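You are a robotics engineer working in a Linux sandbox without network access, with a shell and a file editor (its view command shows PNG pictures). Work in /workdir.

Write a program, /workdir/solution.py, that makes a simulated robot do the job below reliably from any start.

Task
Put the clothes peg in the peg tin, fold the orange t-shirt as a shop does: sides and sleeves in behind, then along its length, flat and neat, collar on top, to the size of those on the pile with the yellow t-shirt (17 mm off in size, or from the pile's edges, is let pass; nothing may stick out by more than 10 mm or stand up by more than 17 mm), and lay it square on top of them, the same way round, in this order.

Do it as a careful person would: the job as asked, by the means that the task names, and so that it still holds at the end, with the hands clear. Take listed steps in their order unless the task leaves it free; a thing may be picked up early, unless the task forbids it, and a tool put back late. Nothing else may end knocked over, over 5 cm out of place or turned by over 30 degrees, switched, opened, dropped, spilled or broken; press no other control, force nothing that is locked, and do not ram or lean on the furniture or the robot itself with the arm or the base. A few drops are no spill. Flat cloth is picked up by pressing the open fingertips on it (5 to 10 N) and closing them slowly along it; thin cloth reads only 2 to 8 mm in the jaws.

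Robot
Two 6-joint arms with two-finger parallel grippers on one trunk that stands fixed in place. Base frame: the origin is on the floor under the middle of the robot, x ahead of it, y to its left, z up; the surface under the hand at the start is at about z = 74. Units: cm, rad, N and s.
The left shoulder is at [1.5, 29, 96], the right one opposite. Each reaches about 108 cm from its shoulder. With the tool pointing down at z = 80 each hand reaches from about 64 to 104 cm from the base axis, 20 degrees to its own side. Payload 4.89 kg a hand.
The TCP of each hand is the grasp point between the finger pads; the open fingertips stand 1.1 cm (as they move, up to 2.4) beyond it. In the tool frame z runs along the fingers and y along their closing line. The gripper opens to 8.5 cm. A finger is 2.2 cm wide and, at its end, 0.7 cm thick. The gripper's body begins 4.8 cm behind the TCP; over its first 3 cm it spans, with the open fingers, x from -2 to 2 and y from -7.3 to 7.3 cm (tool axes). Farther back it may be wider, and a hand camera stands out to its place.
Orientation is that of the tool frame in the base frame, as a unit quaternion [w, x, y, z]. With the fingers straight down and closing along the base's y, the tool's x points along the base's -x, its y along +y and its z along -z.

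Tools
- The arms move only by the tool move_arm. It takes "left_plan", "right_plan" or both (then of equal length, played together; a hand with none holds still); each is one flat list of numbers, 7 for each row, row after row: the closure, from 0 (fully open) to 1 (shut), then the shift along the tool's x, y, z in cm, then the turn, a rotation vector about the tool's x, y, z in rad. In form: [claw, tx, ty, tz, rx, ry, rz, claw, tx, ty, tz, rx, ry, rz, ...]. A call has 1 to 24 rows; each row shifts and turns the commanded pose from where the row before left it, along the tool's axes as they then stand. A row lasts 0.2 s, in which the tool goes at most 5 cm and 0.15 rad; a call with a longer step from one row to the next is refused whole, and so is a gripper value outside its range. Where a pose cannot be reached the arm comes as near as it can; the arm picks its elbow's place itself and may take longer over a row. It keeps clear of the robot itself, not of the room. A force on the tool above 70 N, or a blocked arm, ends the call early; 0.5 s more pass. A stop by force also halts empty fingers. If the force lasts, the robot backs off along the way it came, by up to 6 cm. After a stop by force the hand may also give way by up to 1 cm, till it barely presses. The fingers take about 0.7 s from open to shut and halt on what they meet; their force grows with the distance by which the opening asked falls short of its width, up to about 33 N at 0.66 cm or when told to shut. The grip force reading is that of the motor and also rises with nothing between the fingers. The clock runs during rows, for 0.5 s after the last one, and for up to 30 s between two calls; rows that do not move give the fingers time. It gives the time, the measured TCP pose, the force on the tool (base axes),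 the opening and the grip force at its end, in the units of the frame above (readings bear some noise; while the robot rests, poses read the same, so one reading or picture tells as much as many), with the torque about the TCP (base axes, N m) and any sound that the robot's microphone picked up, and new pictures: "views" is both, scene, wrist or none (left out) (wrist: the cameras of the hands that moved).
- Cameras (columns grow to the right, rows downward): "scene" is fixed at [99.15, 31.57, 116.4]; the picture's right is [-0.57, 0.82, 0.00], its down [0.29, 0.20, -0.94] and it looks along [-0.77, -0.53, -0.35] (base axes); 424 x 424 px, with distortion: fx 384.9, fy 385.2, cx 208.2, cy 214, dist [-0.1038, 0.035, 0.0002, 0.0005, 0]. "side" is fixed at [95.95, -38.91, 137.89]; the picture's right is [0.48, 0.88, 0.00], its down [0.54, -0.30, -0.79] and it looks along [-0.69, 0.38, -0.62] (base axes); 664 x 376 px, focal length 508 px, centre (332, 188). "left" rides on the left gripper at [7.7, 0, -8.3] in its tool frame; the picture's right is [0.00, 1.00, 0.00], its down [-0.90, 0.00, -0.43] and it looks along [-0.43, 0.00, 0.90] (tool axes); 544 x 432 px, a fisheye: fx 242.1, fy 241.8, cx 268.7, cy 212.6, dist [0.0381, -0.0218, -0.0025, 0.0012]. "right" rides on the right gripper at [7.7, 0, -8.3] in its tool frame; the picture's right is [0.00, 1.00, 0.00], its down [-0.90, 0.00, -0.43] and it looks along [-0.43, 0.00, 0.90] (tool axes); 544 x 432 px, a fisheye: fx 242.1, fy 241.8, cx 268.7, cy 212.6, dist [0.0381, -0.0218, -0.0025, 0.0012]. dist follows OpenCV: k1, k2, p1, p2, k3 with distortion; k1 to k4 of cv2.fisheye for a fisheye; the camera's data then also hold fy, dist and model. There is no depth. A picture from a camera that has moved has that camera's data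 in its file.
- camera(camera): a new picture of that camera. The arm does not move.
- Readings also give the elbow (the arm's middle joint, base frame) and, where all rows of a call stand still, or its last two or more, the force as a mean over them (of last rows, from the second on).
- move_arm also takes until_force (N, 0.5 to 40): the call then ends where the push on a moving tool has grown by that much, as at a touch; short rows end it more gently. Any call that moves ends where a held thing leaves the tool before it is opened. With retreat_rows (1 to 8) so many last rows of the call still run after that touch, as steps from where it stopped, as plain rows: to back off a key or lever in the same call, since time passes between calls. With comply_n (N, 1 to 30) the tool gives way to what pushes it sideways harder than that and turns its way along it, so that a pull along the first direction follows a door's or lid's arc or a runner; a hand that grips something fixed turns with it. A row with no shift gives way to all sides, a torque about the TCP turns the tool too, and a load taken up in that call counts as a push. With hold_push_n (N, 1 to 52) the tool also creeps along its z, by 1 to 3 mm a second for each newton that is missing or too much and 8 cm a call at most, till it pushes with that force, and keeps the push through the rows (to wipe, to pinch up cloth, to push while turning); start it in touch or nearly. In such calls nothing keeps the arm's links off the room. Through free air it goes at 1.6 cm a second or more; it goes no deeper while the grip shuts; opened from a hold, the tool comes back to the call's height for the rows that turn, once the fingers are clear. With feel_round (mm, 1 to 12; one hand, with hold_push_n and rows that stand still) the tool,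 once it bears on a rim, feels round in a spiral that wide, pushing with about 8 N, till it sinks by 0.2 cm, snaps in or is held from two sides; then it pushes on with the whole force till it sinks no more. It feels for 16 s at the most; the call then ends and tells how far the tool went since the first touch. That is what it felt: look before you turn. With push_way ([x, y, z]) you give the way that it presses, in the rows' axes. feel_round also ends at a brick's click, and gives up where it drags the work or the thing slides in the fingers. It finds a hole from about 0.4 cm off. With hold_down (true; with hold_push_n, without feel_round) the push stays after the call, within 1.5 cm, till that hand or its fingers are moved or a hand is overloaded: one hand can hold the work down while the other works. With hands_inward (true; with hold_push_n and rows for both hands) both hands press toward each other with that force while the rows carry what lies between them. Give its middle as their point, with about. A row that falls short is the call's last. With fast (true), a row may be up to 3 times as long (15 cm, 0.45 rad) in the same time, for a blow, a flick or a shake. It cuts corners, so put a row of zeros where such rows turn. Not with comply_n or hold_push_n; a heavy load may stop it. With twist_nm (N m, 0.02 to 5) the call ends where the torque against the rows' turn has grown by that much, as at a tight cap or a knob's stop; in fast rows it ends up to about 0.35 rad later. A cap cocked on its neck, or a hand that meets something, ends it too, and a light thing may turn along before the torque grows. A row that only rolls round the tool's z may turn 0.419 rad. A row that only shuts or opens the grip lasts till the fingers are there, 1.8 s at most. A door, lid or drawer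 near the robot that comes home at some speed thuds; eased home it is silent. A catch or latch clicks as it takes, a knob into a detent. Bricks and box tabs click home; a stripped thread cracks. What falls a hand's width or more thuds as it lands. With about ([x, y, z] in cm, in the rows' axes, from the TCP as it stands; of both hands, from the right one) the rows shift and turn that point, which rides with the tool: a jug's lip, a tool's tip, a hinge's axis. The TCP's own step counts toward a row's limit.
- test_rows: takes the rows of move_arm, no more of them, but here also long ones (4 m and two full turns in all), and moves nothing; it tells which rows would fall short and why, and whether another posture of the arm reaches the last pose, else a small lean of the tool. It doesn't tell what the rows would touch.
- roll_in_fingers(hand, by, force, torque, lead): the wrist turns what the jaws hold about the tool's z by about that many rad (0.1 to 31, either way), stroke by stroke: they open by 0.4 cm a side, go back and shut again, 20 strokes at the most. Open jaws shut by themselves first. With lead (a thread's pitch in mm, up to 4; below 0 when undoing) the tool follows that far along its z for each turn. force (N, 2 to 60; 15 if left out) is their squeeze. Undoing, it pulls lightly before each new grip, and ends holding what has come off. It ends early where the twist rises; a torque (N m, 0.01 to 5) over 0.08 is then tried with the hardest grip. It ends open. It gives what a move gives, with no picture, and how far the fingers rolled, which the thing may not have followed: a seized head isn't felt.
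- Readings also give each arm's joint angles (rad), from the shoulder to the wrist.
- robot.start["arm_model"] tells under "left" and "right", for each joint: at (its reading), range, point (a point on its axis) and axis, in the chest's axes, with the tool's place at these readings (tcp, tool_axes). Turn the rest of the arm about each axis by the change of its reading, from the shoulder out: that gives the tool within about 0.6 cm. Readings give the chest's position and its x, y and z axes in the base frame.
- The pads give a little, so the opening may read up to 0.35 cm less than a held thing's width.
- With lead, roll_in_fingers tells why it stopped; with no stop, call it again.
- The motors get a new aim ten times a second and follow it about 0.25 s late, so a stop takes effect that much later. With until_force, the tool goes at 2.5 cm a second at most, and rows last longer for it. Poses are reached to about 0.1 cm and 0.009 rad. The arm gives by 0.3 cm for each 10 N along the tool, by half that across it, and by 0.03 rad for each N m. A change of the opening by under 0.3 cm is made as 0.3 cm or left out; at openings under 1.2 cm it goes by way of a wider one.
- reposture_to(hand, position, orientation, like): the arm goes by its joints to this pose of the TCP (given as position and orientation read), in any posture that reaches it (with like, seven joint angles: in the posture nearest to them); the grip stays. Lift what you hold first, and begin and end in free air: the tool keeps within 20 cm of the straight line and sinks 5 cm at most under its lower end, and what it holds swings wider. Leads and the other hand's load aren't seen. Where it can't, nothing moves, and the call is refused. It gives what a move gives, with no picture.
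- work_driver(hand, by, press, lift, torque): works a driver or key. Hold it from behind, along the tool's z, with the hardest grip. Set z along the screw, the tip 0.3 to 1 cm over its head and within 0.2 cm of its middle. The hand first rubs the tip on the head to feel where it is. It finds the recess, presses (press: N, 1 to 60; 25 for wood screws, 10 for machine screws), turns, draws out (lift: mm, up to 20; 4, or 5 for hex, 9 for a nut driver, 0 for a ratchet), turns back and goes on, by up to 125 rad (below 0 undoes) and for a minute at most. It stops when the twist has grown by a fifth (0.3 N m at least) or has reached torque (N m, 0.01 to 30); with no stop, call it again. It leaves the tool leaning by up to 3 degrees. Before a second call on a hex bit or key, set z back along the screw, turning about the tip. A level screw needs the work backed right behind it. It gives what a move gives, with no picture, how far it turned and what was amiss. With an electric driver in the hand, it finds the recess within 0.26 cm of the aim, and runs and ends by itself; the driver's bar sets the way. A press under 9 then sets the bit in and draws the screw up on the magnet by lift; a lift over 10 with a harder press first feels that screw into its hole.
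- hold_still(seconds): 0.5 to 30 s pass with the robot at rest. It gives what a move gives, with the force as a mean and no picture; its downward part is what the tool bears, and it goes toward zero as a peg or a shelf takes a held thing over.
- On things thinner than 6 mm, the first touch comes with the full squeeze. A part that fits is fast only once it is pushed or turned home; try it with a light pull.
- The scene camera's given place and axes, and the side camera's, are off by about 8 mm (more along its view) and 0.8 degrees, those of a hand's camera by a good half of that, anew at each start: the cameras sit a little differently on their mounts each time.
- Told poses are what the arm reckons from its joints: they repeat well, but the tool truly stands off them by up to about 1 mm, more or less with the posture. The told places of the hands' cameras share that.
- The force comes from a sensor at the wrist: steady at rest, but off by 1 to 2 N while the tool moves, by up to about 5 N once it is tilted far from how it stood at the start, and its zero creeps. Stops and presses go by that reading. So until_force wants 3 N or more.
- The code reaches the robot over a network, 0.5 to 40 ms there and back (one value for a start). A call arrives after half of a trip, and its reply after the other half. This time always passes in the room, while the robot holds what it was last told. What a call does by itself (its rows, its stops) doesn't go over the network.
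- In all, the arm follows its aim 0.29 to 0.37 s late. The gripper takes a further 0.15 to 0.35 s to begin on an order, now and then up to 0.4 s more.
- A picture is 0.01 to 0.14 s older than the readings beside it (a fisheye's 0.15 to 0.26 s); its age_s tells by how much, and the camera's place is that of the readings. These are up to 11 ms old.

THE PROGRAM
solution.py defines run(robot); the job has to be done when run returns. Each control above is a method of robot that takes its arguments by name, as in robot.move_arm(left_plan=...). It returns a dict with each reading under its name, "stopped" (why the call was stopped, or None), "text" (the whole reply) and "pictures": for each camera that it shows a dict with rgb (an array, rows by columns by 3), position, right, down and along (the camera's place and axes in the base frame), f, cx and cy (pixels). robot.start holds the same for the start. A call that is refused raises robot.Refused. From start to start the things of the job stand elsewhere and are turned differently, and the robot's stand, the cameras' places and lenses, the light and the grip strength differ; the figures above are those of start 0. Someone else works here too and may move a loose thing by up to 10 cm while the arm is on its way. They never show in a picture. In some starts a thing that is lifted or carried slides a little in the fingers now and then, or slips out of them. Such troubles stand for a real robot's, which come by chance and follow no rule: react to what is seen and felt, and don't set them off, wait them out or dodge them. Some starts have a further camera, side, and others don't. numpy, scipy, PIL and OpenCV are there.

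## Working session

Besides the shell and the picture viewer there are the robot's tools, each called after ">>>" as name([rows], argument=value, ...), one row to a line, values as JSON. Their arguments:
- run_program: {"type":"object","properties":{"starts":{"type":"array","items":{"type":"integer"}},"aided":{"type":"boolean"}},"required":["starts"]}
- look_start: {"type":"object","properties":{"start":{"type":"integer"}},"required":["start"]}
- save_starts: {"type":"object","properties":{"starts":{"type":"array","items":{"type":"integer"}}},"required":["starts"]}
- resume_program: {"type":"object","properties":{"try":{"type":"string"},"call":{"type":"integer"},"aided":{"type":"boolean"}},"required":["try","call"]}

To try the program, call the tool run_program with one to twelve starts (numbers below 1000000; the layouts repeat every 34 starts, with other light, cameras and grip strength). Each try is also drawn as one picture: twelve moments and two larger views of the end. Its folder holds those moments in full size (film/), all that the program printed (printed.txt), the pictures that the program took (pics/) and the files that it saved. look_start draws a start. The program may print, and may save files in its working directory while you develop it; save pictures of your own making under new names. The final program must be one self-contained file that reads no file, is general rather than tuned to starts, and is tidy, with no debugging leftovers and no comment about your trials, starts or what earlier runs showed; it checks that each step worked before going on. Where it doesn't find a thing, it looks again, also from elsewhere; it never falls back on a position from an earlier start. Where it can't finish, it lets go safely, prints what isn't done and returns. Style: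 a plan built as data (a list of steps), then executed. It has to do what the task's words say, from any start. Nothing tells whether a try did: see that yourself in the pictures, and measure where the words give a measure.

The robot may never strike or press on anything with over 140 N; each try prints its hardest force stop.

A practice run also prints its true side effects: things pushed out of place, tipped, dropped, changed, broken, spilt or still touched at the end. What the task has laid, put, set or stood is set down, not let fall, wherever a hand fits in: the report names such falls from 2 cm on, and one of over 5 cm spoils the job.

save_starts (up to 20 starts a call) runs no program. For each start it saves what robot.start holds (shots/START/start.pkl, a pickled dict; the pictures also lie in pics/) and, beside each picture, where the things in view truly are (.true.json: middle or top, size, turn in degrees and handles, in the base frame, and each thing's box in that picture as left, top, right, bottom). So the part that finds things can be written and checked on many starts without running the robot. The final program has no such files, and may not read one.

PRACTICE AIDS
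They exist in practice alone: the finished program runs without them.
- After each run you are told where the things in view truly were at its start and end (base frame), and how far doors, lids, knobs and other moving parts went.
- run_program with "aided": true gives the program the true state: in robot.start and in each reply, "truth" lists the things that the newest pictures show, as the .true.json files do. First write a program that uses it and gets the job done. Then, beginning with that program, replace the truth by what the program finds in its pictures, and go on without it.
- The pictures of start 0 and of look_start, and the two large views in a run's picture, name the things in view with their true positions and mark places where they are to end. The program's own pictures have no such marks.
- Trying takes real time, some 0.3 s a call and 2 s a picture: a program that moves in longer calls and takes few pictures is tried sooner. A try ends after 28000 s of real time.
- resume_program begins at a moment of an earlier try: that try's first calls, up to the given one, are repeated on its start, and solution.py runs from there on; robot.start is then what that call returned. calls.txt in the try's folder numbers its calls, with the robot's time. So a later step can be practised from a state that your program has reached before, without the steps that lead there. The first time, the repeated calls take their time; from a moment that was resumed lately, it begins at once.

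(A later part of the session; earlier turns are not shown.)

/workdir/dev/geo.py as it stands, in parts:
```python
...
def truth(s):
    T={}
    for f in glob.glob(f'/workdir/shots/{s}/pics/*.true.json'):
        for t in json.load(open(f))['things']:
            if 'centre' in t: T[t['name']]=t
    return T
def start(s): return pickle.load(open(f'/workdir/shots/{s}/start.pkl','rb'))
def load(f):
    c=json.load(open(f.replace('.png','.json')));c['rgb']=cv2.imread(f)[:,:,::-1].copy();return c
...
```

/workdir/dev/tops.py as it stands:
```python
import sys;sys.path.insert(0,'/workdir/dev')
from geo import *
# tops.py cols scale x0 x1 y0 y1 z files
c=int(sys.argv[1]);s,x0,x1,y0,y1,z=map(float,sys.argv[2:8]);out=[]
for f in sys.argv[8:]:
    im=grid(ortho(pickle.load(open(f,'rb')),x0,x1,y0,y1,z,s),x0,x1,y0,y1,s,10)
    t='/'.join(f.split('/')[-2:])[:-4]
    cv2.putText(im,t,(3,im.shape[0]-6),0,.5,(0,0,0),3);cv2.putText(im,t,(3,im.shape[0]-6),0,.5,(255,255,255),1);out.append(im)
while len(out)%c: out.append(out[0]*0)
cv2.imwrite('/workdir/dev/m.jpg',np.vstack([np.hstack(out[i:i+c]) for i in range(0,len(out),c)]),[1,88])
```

View /workdir/dev/m.jpg

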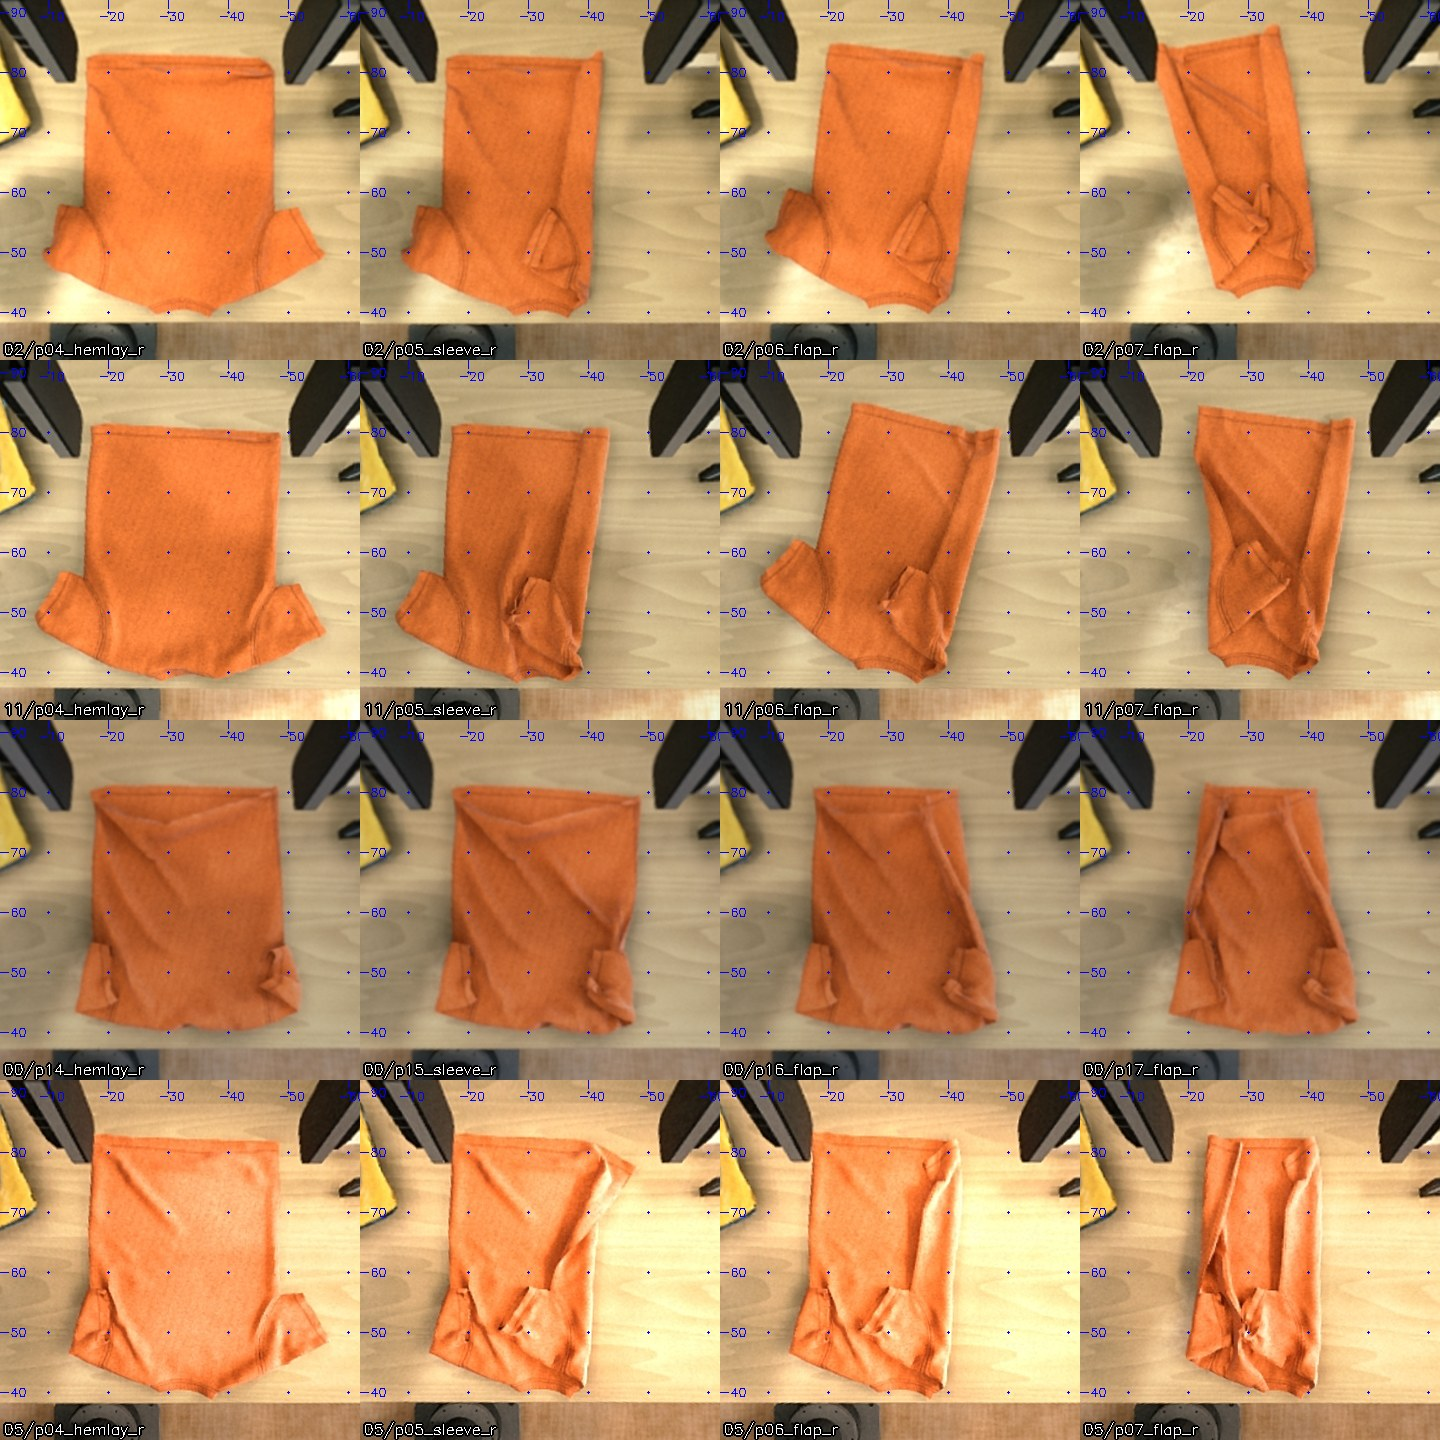

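```bash
cd /workdir; cat dev/e3.py | tail -n 32; ls runs/006_start0; cat > dev/lay.py <<'E'
import sys;sys.path.insert(0,'/workdir/dev')
from geo import *
for s in range(34):
    T=truth(s);y=T['folded yellow t-shirt'];t=T['peg tin'];o=T['orange t-shirt'];p=T.get('clothes peg')
    print(s,'pile',y['centre'][:2],round(y['yaw']+90),'tin',t['centre'][:2],'peg',p and p['centre'][:2],'heap',o['centre'][:2],'cuff',o['own_corners'][2][:2])
E
python3 dev/lay.py
```

```text
    x=g[0]-8
    b.go(right=[([g[0],g[1],100],None),([x,-14,126],tool(-90))],settle=3);b.show('hang')
    b.go(right=[([x,-14,119],None),([x,-57,80],None)],left=[([54,10,108],tool(-45),.5),([x-3,-10,105],tool(-90,-20))]);b.show('laid')
    b.pic('left','line')
    oc=np.array(shirt(b)['own_corners'])
    pinch(b,{'left':(oc[3]+[0,-1,0],-90)})
    xs=x+18;yc=-32
    b.go(left=[([oc[3][0],oc[3][1],100],None),([x,yc+19,114],None)],right=[([x,-48,100],None),([x,yc-19,114],None)],settle=3);b.show('both')
    both(b,[(xs-32,112),(xs-32,104),(xs,78)],yc,19);b.show('down')
    letgo(b);look(b)
    t=shirt(b);oc=np.array(t['own_corners']);n=np.array(t['neck'])
    if v<6:
        yaw,claw,f=[(-90,.5,5),(0,.5,5),(-90,.7,2),(0,.7,2),(0,.8,5),(0,.75,1)][v]
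        pl=n+[3,10.5,0];pr=n+[3,-10.5,0]
        pinch(b,{'left':(pl,yaw),'right':(pr,yaw)},claw,f,z=77.)
        b.go(left=(pl+[3,0,9],None),right=(pr+[3,0,9],None));b.pic('left','held');b.pic('right','held');b.show('held')
        both(b,[(pl[0]+5,100),(pl[0],122)],yc,10.5,settle=2);b.show('up');b.pic('scene')
        both(b,[(38,122),(38,114),(79,78)],yc,10.5);b.show('down')
        letgo(b);look(b)
    else:
        yaw,claw,f,inx,iny=[(0,.5,5,.3,2),(-90,.5,5,2,.3),(0,.7,5,1.5,2),(0,.5,5,.3,2),(-90,.5,5,2,2),(0,.7,5,.5,3)][v-6]
        pl=oc[0]+[inx,-iny,0];pr=oc[1]+[inx,iny,0]
        if pl[1]<pr[1]: pl,pr=oc[1]+[inx,-iny,0],oc[0]+[inx,iny,0]
        pinch(b,{'left':(pl,yaw),'right':(pr,yaw)},claw,f)
        b.go(left=(pl+[1,0,9],None),right=(pr+[1,0,9],None));b.pic('left','held');b.pic('right','held');b.show('held')
        hw=16-iny-.5
        both(b,[(55,105),(58,122)],yc,hw,settle=2);b.show('up');b.pic('scene')
        if v<9: both(b,[(38,122),(38,114),(79,78)],yc,hw)
        else: both(b,[(76,122),(76,114),(39,78)],yc,hw)
        b.show('down')
        letgo(b);look(b)
    log(time.time())
calls.txt
film
film.png
log.txt
p01_line.jpg
p01_line.pkl
p02_top.jpg
p02_top.pkl
p03_held.jpg
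p03_held.pkl
p04_held.jpg
p04_held.pkl
p05_scene.jpg
p05_scene.pkl
p06_top.jpg
p06_top.pkl
pics
printed.txt
solution.py
0 pile [76.4, 3.6] 24 tin [45.9, 9.2] peg [47.6, -8.5] heap [53.7, -20.2] cuff [60.3, -29.0]
1 pile [60.9, 12.7] 28 tin [37.7, 25.9] peg [36.3, 7.1] heap [52.2, -10.3] cuff [55.1, -21.0]
2 pile [76.9, 0.5] -25 tin [45.7, 15.6] peg [48.3, -10.4] heap [60.5, -20.7] cuff [63.0, -31.4]
3 pile [67.0, 0.2] 14 tin [38.3, 18.6] peg [37.1, -3.6] heap [53.2, -20.4] cuff [54.0, -31.4]
4 pile [84.4, 7.4] -14 tin [61.4, 18.2] peg [59.5, -7.7] heap [76.0, -21.2] cuff [83.4, -29.4]
5 pile [66.1, 7.7] -10 tin [43.0, 19.9] peg [40.6, 0.7] heap [59.1, -20.9] cuff [63.9, -30.8]
6 pile [78.2, 10.5] -16 tin [47.8, 24.8] peg [49.7, 0.4] heap [61.4, -14.7] cuff [64.5, -25.3]
7 pile [66.5, 0.8] -4 tin [41.3, 8.9] peg [47.0, -4.2] heap [50.5, -25.4] cuff [53.0, -36.2]
8 pile [85.2, 18.2] 8 tin [61.7, 29.8] peg [60.2, 3.3] heap [80.0, -10.3] cuff [84.1, -20.5]
9 pile [66.8, 0.5] -15 tin [43.6, 12.9] peg [47.4, -5.6] heap [46.5, -23.8] cuff [53.4, -32.4]Traceback (most recent call last):
  File "/workdir/dev/lay.py", line 4, in <module>
    T=truth(s);y=T['folded yellow t-shirt'];t=T['peg tin'];o=T['orange t-shirt'];p=T.get('clothes peg')
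                 ~^^^^^^^^^^^^^^^^^^^^^^^^^
KeyError: 'folded yellow t-shirt'
```

```bash
cd /workdir; cat > dev/lay.py <<'E'
import sys;sys.path.insert(0,'/workdir/dev')
from geo import *
R=lambda v:[round(x) for x in v[:2]]
for s in range(10,34):
    T=truth(s);y=T.get('folded yellow t-shirt') or [v for k,v in T.items() if 'folded' in k][0];t=T.get('peg tin');o=T['orange t-shirt'];p=T.get('clothes peg')
    print(s,'pile',R(y['centre']),round(y['yaw']+90),'tin',t and R(t['centre']),'peg',p and R(p['centre']),'heap',R(o['centre']),'cuff',R(o['own_corners'][2]))
E
python3 dev/lay.py; sed -n 1,14p dev/e3.py | cut -c1-200; for d in runs/006*; do echo $d $(head -1 $d/log.txt | cut -c1-12) $(ls $d/*top.pkl | tail -1); done
```

```text
def both(b,pts,yc,half,**kw):
    return b.go(left=[([x,yc+half,z],None) for x,z in pts],right=[([x,yc-half,z],None) for x,z in pts],**kw)
def letgo(b,claw=.5):
    b.go(**{h:(None,None,claw) for h in HANDS})
    b.go(**{h:(b.pose(h)[0]+[0,0,8],None) for h in HANDS})
def look(b,x=62,y=-32):
    b.go(left=([55,10,105],tool(0),.6),right=([x,y,106],tool(0,-20),0));b.pic('right','top');b.show('look')
def run(robot):
    v=variant('e3');log('variant',v,time.time());print('variant',v)
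    b=Bot(robot)
    t=shirt(b);oc=np.array(t['own_corners']);a=oc[2]-oc[0];ang=np.degrees(np.arctan2(a[1],a[0]))+26
    g=oc[2]+rz(ang)@np.array([0.0,0.5,0])
    b.go(right=([g[0],g[1],90],tool(ang-30),.5))
    pinch(b,{'right':(g,ang-30)})
runs/006_start0 variant 6 17 runs/006_start0/p06_top.pkl
runs/006_start102 variant 10 1 runs/006_start102/p06_top.pkl
runs/006_start136 variant 0 17 runs/006_start136/p06_top.pkl
runs/006_start170 variant 8 17 runs/006_start170/p06_top.pkl
runs/006_start204 variant 4 17 runs/006_start204/p06_top.pkl
runs/006_start238 variant 3 17 runs/006_start238/p06_top.pkl
runs/006_start272 variant 5 17 runs/006_start272/p06_top.pkl
runs/006_start306 variant 1 17 runs/006_start306/p06_top.pkl
runs/006_start34 variant 7 17 runs/006_start34/p06_top.pkl
runs/006_start340 variant 9 17 runs/006_start340/p06_top.pkl
runs/006_start374 variant 2 17 runs/006_start374/p06_top.pkl
runs/006_start68 variant 11 1 runs/006_start68/p06_top.pklTraceback (most recent call last):
  File "/workdir/dev/lay.py", line 5, in <module>
    T=truth(s);y=T.get('folded yellow t-shirt') or [v for k,v in T.items() if 'folded' in k][0];t=T.get('peg tin');o=T['orange t-shirt'];p=T.get('clothes peg')
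                                                   ~~~~~~~~~~~~~~~~~~~~~~~~~~~~~~~~~~~~~~~~~^^^
IndexError: list index out of range
```

```bash
cd /workdir; cat > dev/lay.py <<'E'
import sys;sys.path.insert(0,'/workdir/dev')
from geo import *
R=lambda v:[round(x) for x in v[:2]]
for s in range(10,34):
    T=truth(s);y=T.get('folded yellow t-shirt');t=T.get('peg tin');o=T['orange t-shirt'];p=T.get('clothes peg')
    print(s,'pile',y and (R(y['centre']),round(y['yaw']+90)),'tin',t and R(t['centre']),'peg',p and R(p['centre']),'heap',R(o['centre']),'cuff',R(o['own_corners'][2]))
E
python3 dev/lay.py; python3 - <<'E'
import pickle
p=pickle.load(open('/workdir/runs/006_start0/p06_top.pkl','rb'));print(p.keys())
E
python3 dev/tops.py 6 4 30 90 -62 -2 74.3 runs/006_start{0,34,170,340,102,68,136,306,374,238,204,272}/p06_top.pkl /tmp/v/*/p*hemlay_r.pkl
```

```text
10 pile None tin [68, 14] peg [66, 1] heap [72, -23] cuff [74, -34]
11 pile ([63, -3], 26) tin [40, 7] peg [41, -9] heap [54, -26] cuff [59, -35]
12 pile ([67, 11], 25) tin [38, 22] peg [45, 5] heap [51, -12] cuff [54, -22]
13 pile ([70, 9], 14) tin None peg [43, 3] heap [55, -11] cuff [60, -21]
14 pile ([78, 6], 11) tin [52, 19] peg [56, 8] heap [66, -25] cuff [67, -36]
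15 pile ([90, 26], 10) tin [61, 39] peg [73, 31] heap [73, 6] cuff [77, -4]
16 pile None tin [56, 15] peg [61, -2] heap [70, -20] cuff [78, -28]
17 pile ([74, 2], 1) tin [49, 14] peg [47, -8] heap [51, -22] cuff [57, -31]
18 pile ([72, 9], 11) tin [44, 17] peg [48, 4] heap [52, -21] cuff [57, -31]
19 pile ([81, -3], -11) tin [54, 15] peg [51, -9] heap [71, -26] cuff [76, -36]
20 pile None tin [74, 8] peg [70, -10] heap [86, -30] cuff [92, -38]
21 pile ([68, -7], -8) tin [37, 9] peg [45, -7] heap [45, -35] cuff [54, -42]
22 pile ([65, 2], 23) tin [39, 15] peg [44, -4] heap [52, -23] cuff [61, -30]
23 pile ([59, 2], 11) tin [37, 18] peg [36, 7] heap [55, -22] cuff [60, -32]
24 pile ([65, 9], -11) tin [36, 20] peg [42, -2] heap [51, -19] cuff [55, -30]
25 pile None tin [64, 49] peg [68, 30] heap [70, 15] cuff [77, 6]
26 pile ([88, 16], -4) tin [56, 34] peg [69, 25] heap [70, 0] cuff [74, -10]
27 pile ([63, 5], 8) tin [36, 12] peg [40, -7] heap [46, -30] cuff [49, -40]
28 pile ([82, 3], 19) tin [52, 12] peg [50, -6] heap [66, -19] cuff [71, -29]
29 pile ([82, -2], 29) tin [52, 8] peg [52, -3] heap [62, -32] cuff [65, -42]
30 pile ([62, 13], -4) tin None peg [35, 19] heap [45, -4] cuff [50, -13]
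31 pile None tin [78, 26] peg [86, 9] heap [87, -19] cuff [92, -29]
32 pile ([88, 18], -8) tin [65, 25] peg [68, 13] heap [82, -13] cuff [85, -24]
33 pile ([58, 14], 0) tin [36, 21] peg [36, 1] heap [44, -13] cuff [52, -20]
dict_keys(['position', 'right', 'down', 'along', 'f', 'cx', 'cy', 'fy', 'dist', 'model', 'age_s', 'rgb', 'truth'])
```

View /workdir/dev/m.jpg

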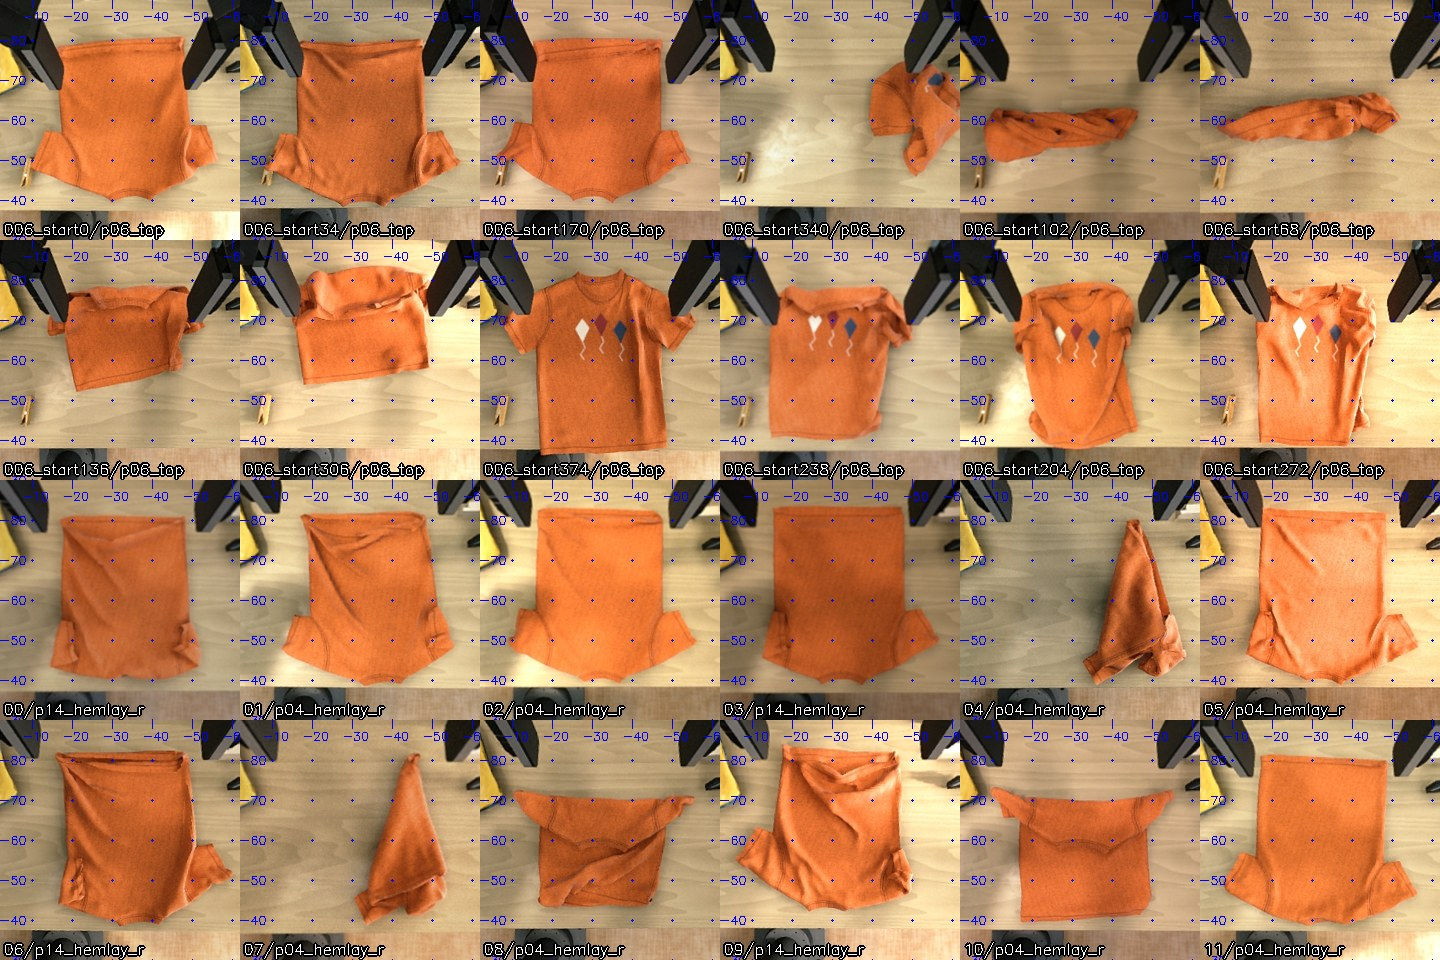

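```bash
cd /workdir; for v in 04 07 08 10; do echo == $v; awk '/look cufflay/{f=1} f{print} /look hemlay/{exit}' /tmp/v/$v/log.txt | sed 's/np.float64//g' | grep -v "look" | cut -c1-200 | head -n 11; done; grep -h -i "force\b.*N\|stopped" /tmp/v/{04,07,10}/log.txt | cut -c1-200 | head
```

```text
== 04
       [[44.6, -21.6, 74.1], [41.9, -51.5, 75.2], [69.2, -52.8, 75.5], [70.6, -11.0, 74.9]] neck [58.4, -32.7, 74.6] top 77.6 open 0.68
   press {'left': ((6.7), (74.0)), 'right': ((4.8), (74.0))}
[26] pinched t 51.2 | l [45.82, -23.08, 76.89] F[-2.8, -0.8, 6.3] w0.72 g3.4 e[-0.01, -0.07, 0.43] | r [43.38, -50.44, 76.64] F[-1.8, -1.1, 4.1] w0.14 g32.3 e[0.03, -0.11, 0.18]
       [[45.8, -21.8, 74.1], [43.3, -51.3, 75.0], [69.2, -52.8, 75.5], [70.2, -10.7, 74.9]] neck [58.4, -32.7, 74.6] top 77.6 open 0.65
TXT 27 stopped in row 2 (left hand): the held thing left the tool; the commanded pose is now the measured one
[28] held t 52.3 | l [49.81, -23.35, 84.54] F[-0.3, -0.5, -0.4] w0.0 g12.3 e[0.0, 0.0, 0.0] | r [47.33, -50.7, 84.51] F[0.5, 0.1, -1.4] w0.14 g32.8 e[0.0, 0.0, 0.0]
       [[46.7, -22.3, 74.2], [47.2, -51.5, 82.8], [69.2, -52.9, 75.6], [69.2, -10.2, 75.0]] neck [58.4, -32.8, 74.6] top 83.1 open 0.6
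[30] down t 59.1 | l [79.69, -17.98, 76.81] F[0.5, -0.2, -0.2] w0.0 g13.2 e[-0.02, 0.08, -0.06] | r [79.9, -45.64, 76.91] F[-0.5, -1.0, 0.1] w0.14 g32.5 e[-0.1, 0.07, 0.01]
       [[52.9, -47.4, 77.1], [79.9, -46.5, 75.3], [47.6, -50.8, 78.1], [45.0, -32.7, 75.1]] neck [46.6, -48.2, 74.2] top 78.9 open 0.38
TXT 32 left hand out of reach, approached as far as the arm can: row 1 (row 1: joint 3 at its end (1 is at the shoulder); short by 2.2 cm and 0.0 rad)
== 07
       [[44.2, -22.9, 74.1], [41.2, -51.3, 75.1], [69.9, -52.6, 75.2], [70.0, -10.5, 75.0]] neck [58.8, -32.8, 74.6] top 77.2 open 0.69
   press {'left': ((5.3), (74.0)), 'right': ((8.9), (74.0))}
   press {'left': ((5.4), (74.01)), 'right': ((4.4), (74.11))}
[26] pinched t 51.2 | l [45.96, -24.51, 76.81] F[-2.4, -0.3, 5.3] w0.55 g4.7 e[-0.15, -0.1, 0.34] | r [43.38, -50.28, 76.69] F[-1.1, 0.8, 3.4] w0.29 g40.1 e[0.01, -0.05, 0.12]
       [[45.8, -23.0, 74.1], [43.2, -51.7, 74.4], [69.7, -52.9, 75.2], [69.8, -10.4, 75.0]] neck [58.9, -32.8, 74.6] top 77.2 open 0.66
TXT 27 stopped in row 2 (left hand): the held thing left the tool; the commanded pose is now the measured one
[28] held t 52.2 | l [50.01, -24.79, 84.5] F[-0.1, -0.8, -0.6] w0.0 g30.6 e[0.0, 0.0, 0.0] | r [47.38, -50.66, 84.41] F[0.3, 0.7, -0.6] w0.23 g39.6 e[0.0, 0.0, 0.0]
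       [[44.6, -24.7, 74.2], [47.2, -52.1, 82.2], [69.8, -53.1, 75.2], [68.0, -9.8, 75.1]] neck [58.9, -33.0, 74.6] top 83.0 open 0.63
[30] down t 59.3 | l [79.61, -18.71, 78.36] F[0.4, 0.1, -0.2] w0.0 g30.8 e[-0.01, -0.01, 0.01] | r [79.96, -45.0, 78.38] F[-0.1, 0.3, -0.3] w0.23 g40.2 e[-0.04, -0.01, -0.02]
       [[53.5, -49.7, 77.0], [79.9, -46.5, 76.2], [48.1, -51.2, 77.5], [47.0, -31.4, 74.9]] neck [45.3, -49.0, 74.2] top 80.4 open 0.32
== 08
       [[41.1, -16.8, 75.1], [44.0, -47.1, 74.2], [70.0, -52.7, 75.7], [70.9, -10.9, 75.0]] neck [58.5, -32.3, 74.9] top 77.4 open 0.68
   press {'left': ((3.8), (74.0)), 'right': ((7.4), (74.0))}
   press {'left': ((3.9), (73.97)), 'right': ((8.4), (74.07))}
   press {'left': ((6.4), (73.93)), 'right': ((6.4), (74.17))}
[25] pinched t 51.6 | l [43.26, -17.96, 76.66] F[-1.7, 0.2, 3.5] w0.08 g29.3 e[-0.01, -0.08, 0.27] | r [45.9, -45.66, 76.77] F[-1.7, 0.2, 4.6] w0.36 g3.3 e[-0.02, -0.06, 0.14]
       [[41.8, -16.6, 74.2], [45.1, -47.0, 74.1], [70.0, -52.7, 75.7], [70.9, -10.9, 75.0]] neck [58.5, -32.3, 74.9] top 77.4 open 0.66
TXT 26 stopped in row 2 (right hand): the held thing left the tool; the commanded pose is now the measured one
[27] held t 52.8 | l [47.25, -17.49, 84.49] F[-0.2, 0.3, -0.7] w0.08 g28.6 e[0.0, 0.0, 0.0] | r [49.87, -45.19, 84.46] F[0.2, 0.3, 0.0] w0.0 g23.1 e[0.0, 0.0, 0.0]
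       [[46.3, -19.0, 81.6], [44.6, -46.3, 74.2], [70.0, -52.7, 75.7], [70.9, -10.9, 75.0]] neck [58.5, -32.3, 74.9] top 82.4 open 0.63
TXT 28 stopped in row 5 (left hand): the held thing left the tool; the commanded pose is now the measured one
[29] down t 58.8 | l [79.72, -17.82, 77.18] F[-0.4, 0.4, -0.6] w0.0 g21.0 e[0.0, 0.03, 0.01] | r [80.02, -45.84, 77.18] F[-0.5, 0.6, 0.0] w0.0 g23.3 e[0.02, 0.08, -0.02]
== 10
       [[40.1, -18.0, 75.1], [44.1, -47.1, 74.2], [70.4, -53.7, 75.4], [71.1, -10.5, 75.2]] neck [58.3, -32.8, 75.0] top 76.9 open 0.67
TXT 23 right hand out of reach, approached as far as the arm can: row 8 (row 8: the arm would meet the robot's body; short by 1.5 cm and 0.035 rad)
TXT 24 right hand out of reach, approached as far as the arm can: row 1 (row 1: the arm would meet the robot's body; short by 0.4 cm and 0.0 rad)
   press {'left': ((1.1), (79.28)), 'right': ((0.2), (80.57))}
   press {'left': ((1.0), (79.17)), 'right': ((0.5), (80.43))}
   press {'left': ((0.9), (79.05)), 'right': ((0.5), (80.3))}
   press {'left': ((0.6), (78.94)), 'right': ((0.7), (80.18))}
[29] pinched t 54.8 | l [39.98, -20.14, 80.92] F[0.7, 0.4, 0.5] w0.0 g26.5 e[-0.03, -0.01, -0.03] | r [44.32, -45.75, 82.58] F[1.9, -0.8, 0.8] w0.0 g27.3 e[0.16, -1.09, 0.36]
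       [[40.1, -18.0, 75.1], [44.1, -47.1, 74.2], [70.4, -53.7, 75.4], [71.1, -10.5, 75.2]] neck [58.3, -32.8, 75.0] top 76.9 open 0.67
[31] held t 56.3 | l [45.5, -19.41, 84.35] F[0.1, 0.0, -0.6] w0.0 g26.8 e[-0.0, -0.04, -0.05] | r [49.09, -45.12, 84.71] F[0.9, -0.2, -0.1] w0.0 g27.9 e[0.2, -1.1, 0.31]
       [[40.1, -18.0, 75.1], [44.1, -47.1, 74.2], [70.4, -53.7, 75.4], [71.1, -10.5, 75.2]] neck [58.3, -32.8, 75.0] top 76.9 open 0.67
TXT 27 stopped in row 2 (left hand): the held thing left the tool; the commanded pose is now the measured one
TXT 42 stopped in row 4 (right hand): the force on the tool passed its limit at 84 N (the readings are from after the stop); the commanded pose is now the measured one
TXT 51 stopped in row 4 (right hand): the force on the tool passed its limit at 98 N (the readings are from after the stop); the commanded pose is now the measured one
TXT 69 stopped in row 4 (right hand): the force on the tool passed its limit at 92 N (the readings are from after the stop); the commanded pose is now the measured one
TXT 27 stopped in row 2 (left hand): the held thing left the tool; the commanded pose is now the measured one
TXT 41 stopped in row 3 (right hand): the force on the tool passed its limit at 102 N (the readings are from after the stop); the commanded pose is now the measured one
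TXT 52 stopped in row 3 (right hand): the force on the tool passed its limit at 125 N (the readings are from after the stop); the commanded pose is now the measured one
TXT 69 stopped in row 4 (right hand): the force on the tool passed its limit at 100 N (the readings are from after the stop); the commanded pose is now the measured one
TXT 87 stopped in row 4 (left hand): the force on the tool passed its limit at 90 N (the readings are from after the stop) (hand on the other arm); the commanded pose is now the measured one
TXT 90 stopped in row 11 (right hand): the held thing left the tool; the commanded pose is now the measured one
```

```bash
cd /workdir; python3 dev/tops.py 6 4 30 90 -62 -2 74.3 /tmp/v/*/p*cufflay_r.pkl; cp dev/m.jpg /tmp/a.jpg; python3 - <<'E'
import pickle,glob,cv2,numpy as np
ims=[]
for f in sorted(glob.glob('/tmp/v/*/p*hemheld_l.pkl')):
    im=pickle.load(open(f,'rb'))['rgb'][192:432,150:390,::-1].copy();cv2.putText(im,f[7:9],(3,14),0,.5,(255,255,255),1);ims.append(im)
m=np.vstack([np.hstack(ims[:6]),np.hstack(ims[6:])])
cv2.imwrite('/workdir/dev/m.jpg',np.vstack([cv2.imread('/tmp/a.jpg'),m]),[1,88])
E
```

```text
(no output)
```

View /workdir/dev/m.jpg

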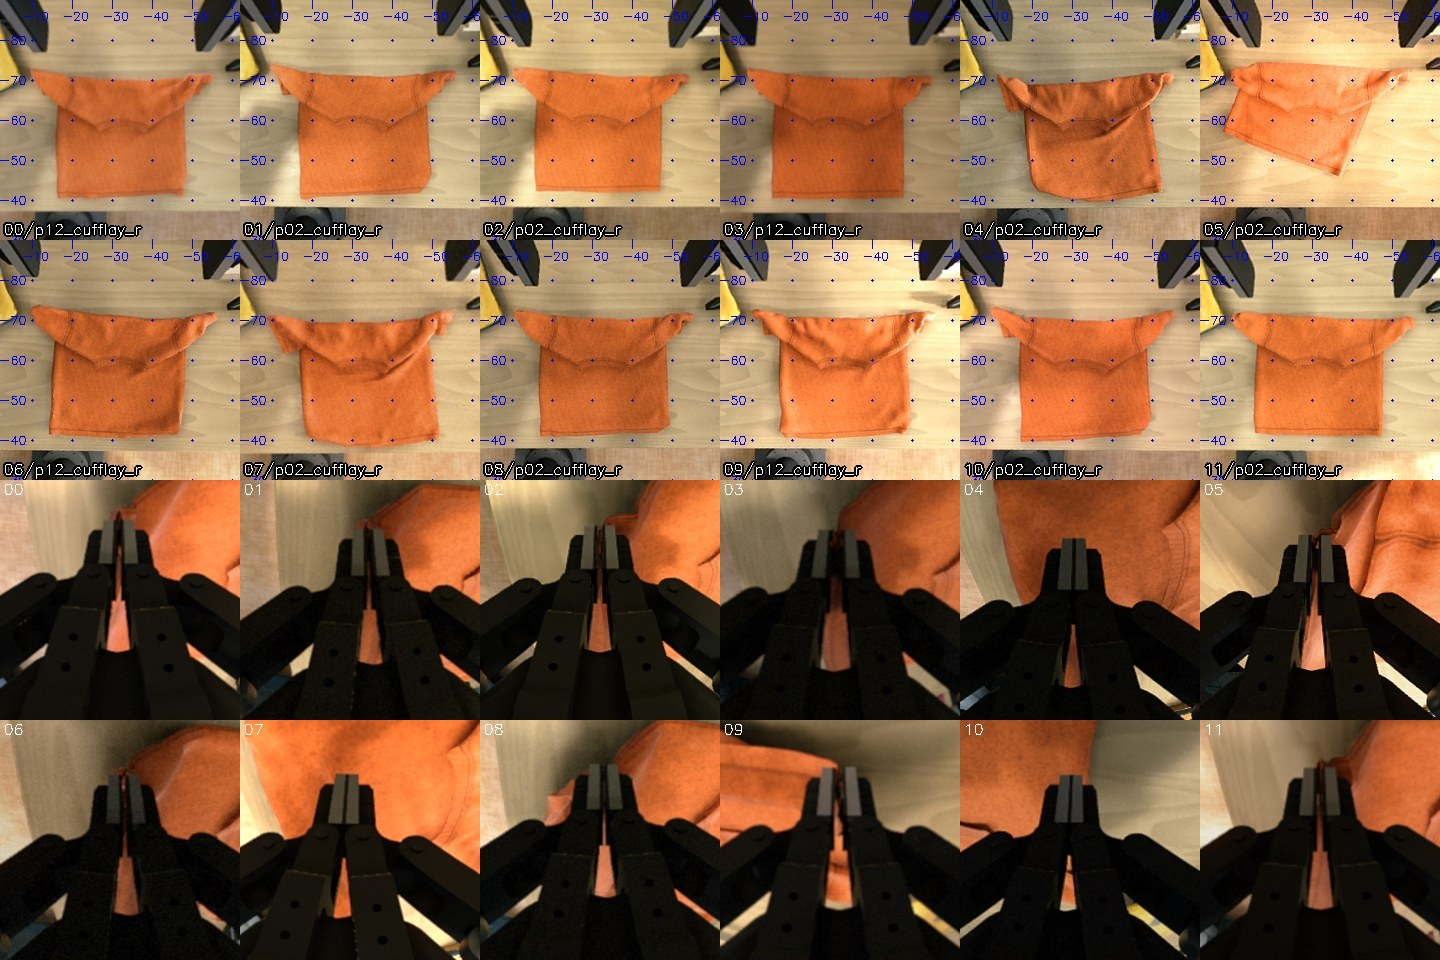

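```bash
cd /workdir; python3 - <<'E'
import pickle
s=pickle.load(open('shots/0/start.pkl','rb'))
for h in('left','right'):
    m=s['arm_model'][h]
    print(h,m if not isinstance(m,dict) else {k:(v if k!='joints' else None) for k,v in m.items()})
    break
E
grep -n "look hemlay" /tmp/v/{02,11,03}/log.txt | cut -c1-60; sed -n 30,36p /tmp/v/02/calls.txt | cut -c1-120; tail -n 2 /tmp/v/02/log.txt | head -1; cat dev/fake.py
```

```text
left {'at': [0.33179, 0.1775, 0.0, 1.51442, 1.69245, 1.5701, 0.33336], 'range': [[-2.96706, 2.96706], [-1.65806, 1.95477], [0.0, 0.0], [0.03491, 2.86234], [-1.15192, 4.76475], [-2.96706, 2.96706], [-3.05433, 3.05433]], 'point': [[6.0, 42.0, 0.0], [1.5, 28.95, 0.0], [1.5, 28.95, 0.0], [12.87, 38.89, 41.83], [49.66, 26.22, 37.09], [45.52, 14.21, 37.09], [54.98, 10.94, 27.1]], 'axis': [[0.0, 0.0, -1.0], [0.3258, 0.9455, 0.0], [0.0, 0.0, 0.0], [0.3258, 0.9455, 0.0], [-0.3258, -0.9455, 0.0], [0.9455, -0.3258, 0.0005], [-0.0002, 0.0008, 1.0]], 'slides': [False, False, False, False, False, False, False], 'tcp': [54.98, 10.93, 12.89], 'tool_axes': [[-1.0, -0.0015, -0.0002], [-0.0015, 1.0, -0.0008], [0.0002, -0.0008, -1.0]]}
/tmp/v/02/log.txt:24:[33] look hemlay t 64.7 | l [51.93, 7.9
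/tmp/v/11/log.txt:25:[33] look hemlay t 64.5 | l [51.96, 7.9
/tmp/v/03/log.txt:35:[49] look hemlay t 83.7 | l [52.0, 7.98
30 60.4 s move_arm
31 61.6 s move_arm
32 64.7 s move_arm
33 64.8 s camera
34 67.5 s move_arm
35 68.7 s move_arm
36 70.6 s move_arm
{'name': 'orange t-shirt', 'centre': [63.6, -29.6, 74.8], 'corners': [[43.8, -25.0, 75.5], [43.4, -39.2, 74.2], [87.6, -35.2, 74.7], [84.0, -13.6, 74.2]], 'top_z': 77.9, 'own_corners': [[84.5, -16.3, 74.8], [84.6, -33.2, 75.1], [52.6, -31.9, 75.8], [54.6, -31.4, 77.4]], 'lies_open': 0.58, 'neck': [43.7, -33.7, 74.2]}
"""kinematic stand-in for dry runs of the motion code"""
import pickle,numpy as np,sys
from scipy.spatial.transform import Rotation as Ro
class Fake:
    class Refused(Exception): pass
    def __init__(s,n=0,truth=None):
        s.start=pickle.load(open(f'/workdir/shots/{n}/start.pkl','rb'));s.start['truth']=truth;s.r=dict(s.start);s.t=0
        s.P={h:(np.array(s.r[h+'_position']),Ro.from_quat(np.roll(s.r[h+'_orientation'],-1))) for h in('left','right')}
    def move_arm(s,**kw):
        r=dict(s.r);r['text']='';r['stopped']=None
        for h in s.P:
            if h+'_plan' in kw:
                rows=np.reshape(kw[h+'_plan'],(-1,7));p,R=s.P[h];assert len(rows)<=24
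                for w in rows:
                    assert np.linalg.norm(w[1:4])<=5 and (np.linalg.norm(w[4:])<=.15 or np.abs(w[1:6]).max()<1e-6),w
                    p=p+R.apply(w[1:4]);R=R*Ro.from_rotvec(w[4:])
                s.P[h]=(p,R);r[h+'_position']=p.round(2).tolist();r[h+'_orientation']=np.roll(R.as_quat(),1).tolist();r[h+'_gripper_width']=max(.35,8.5*(1-w[0]));r[h+'_force']=[0,0,round(max(0,(76.65-p[2])*33),1)]
        s.t+=.5+.2*len(rows);r['clock']=round(s.t,1);s.r=r;return r
    def camera(s,camera): return dict(text='',stopped=None,pictures=s.start['pictures'],truth=s.start['truth'])
```

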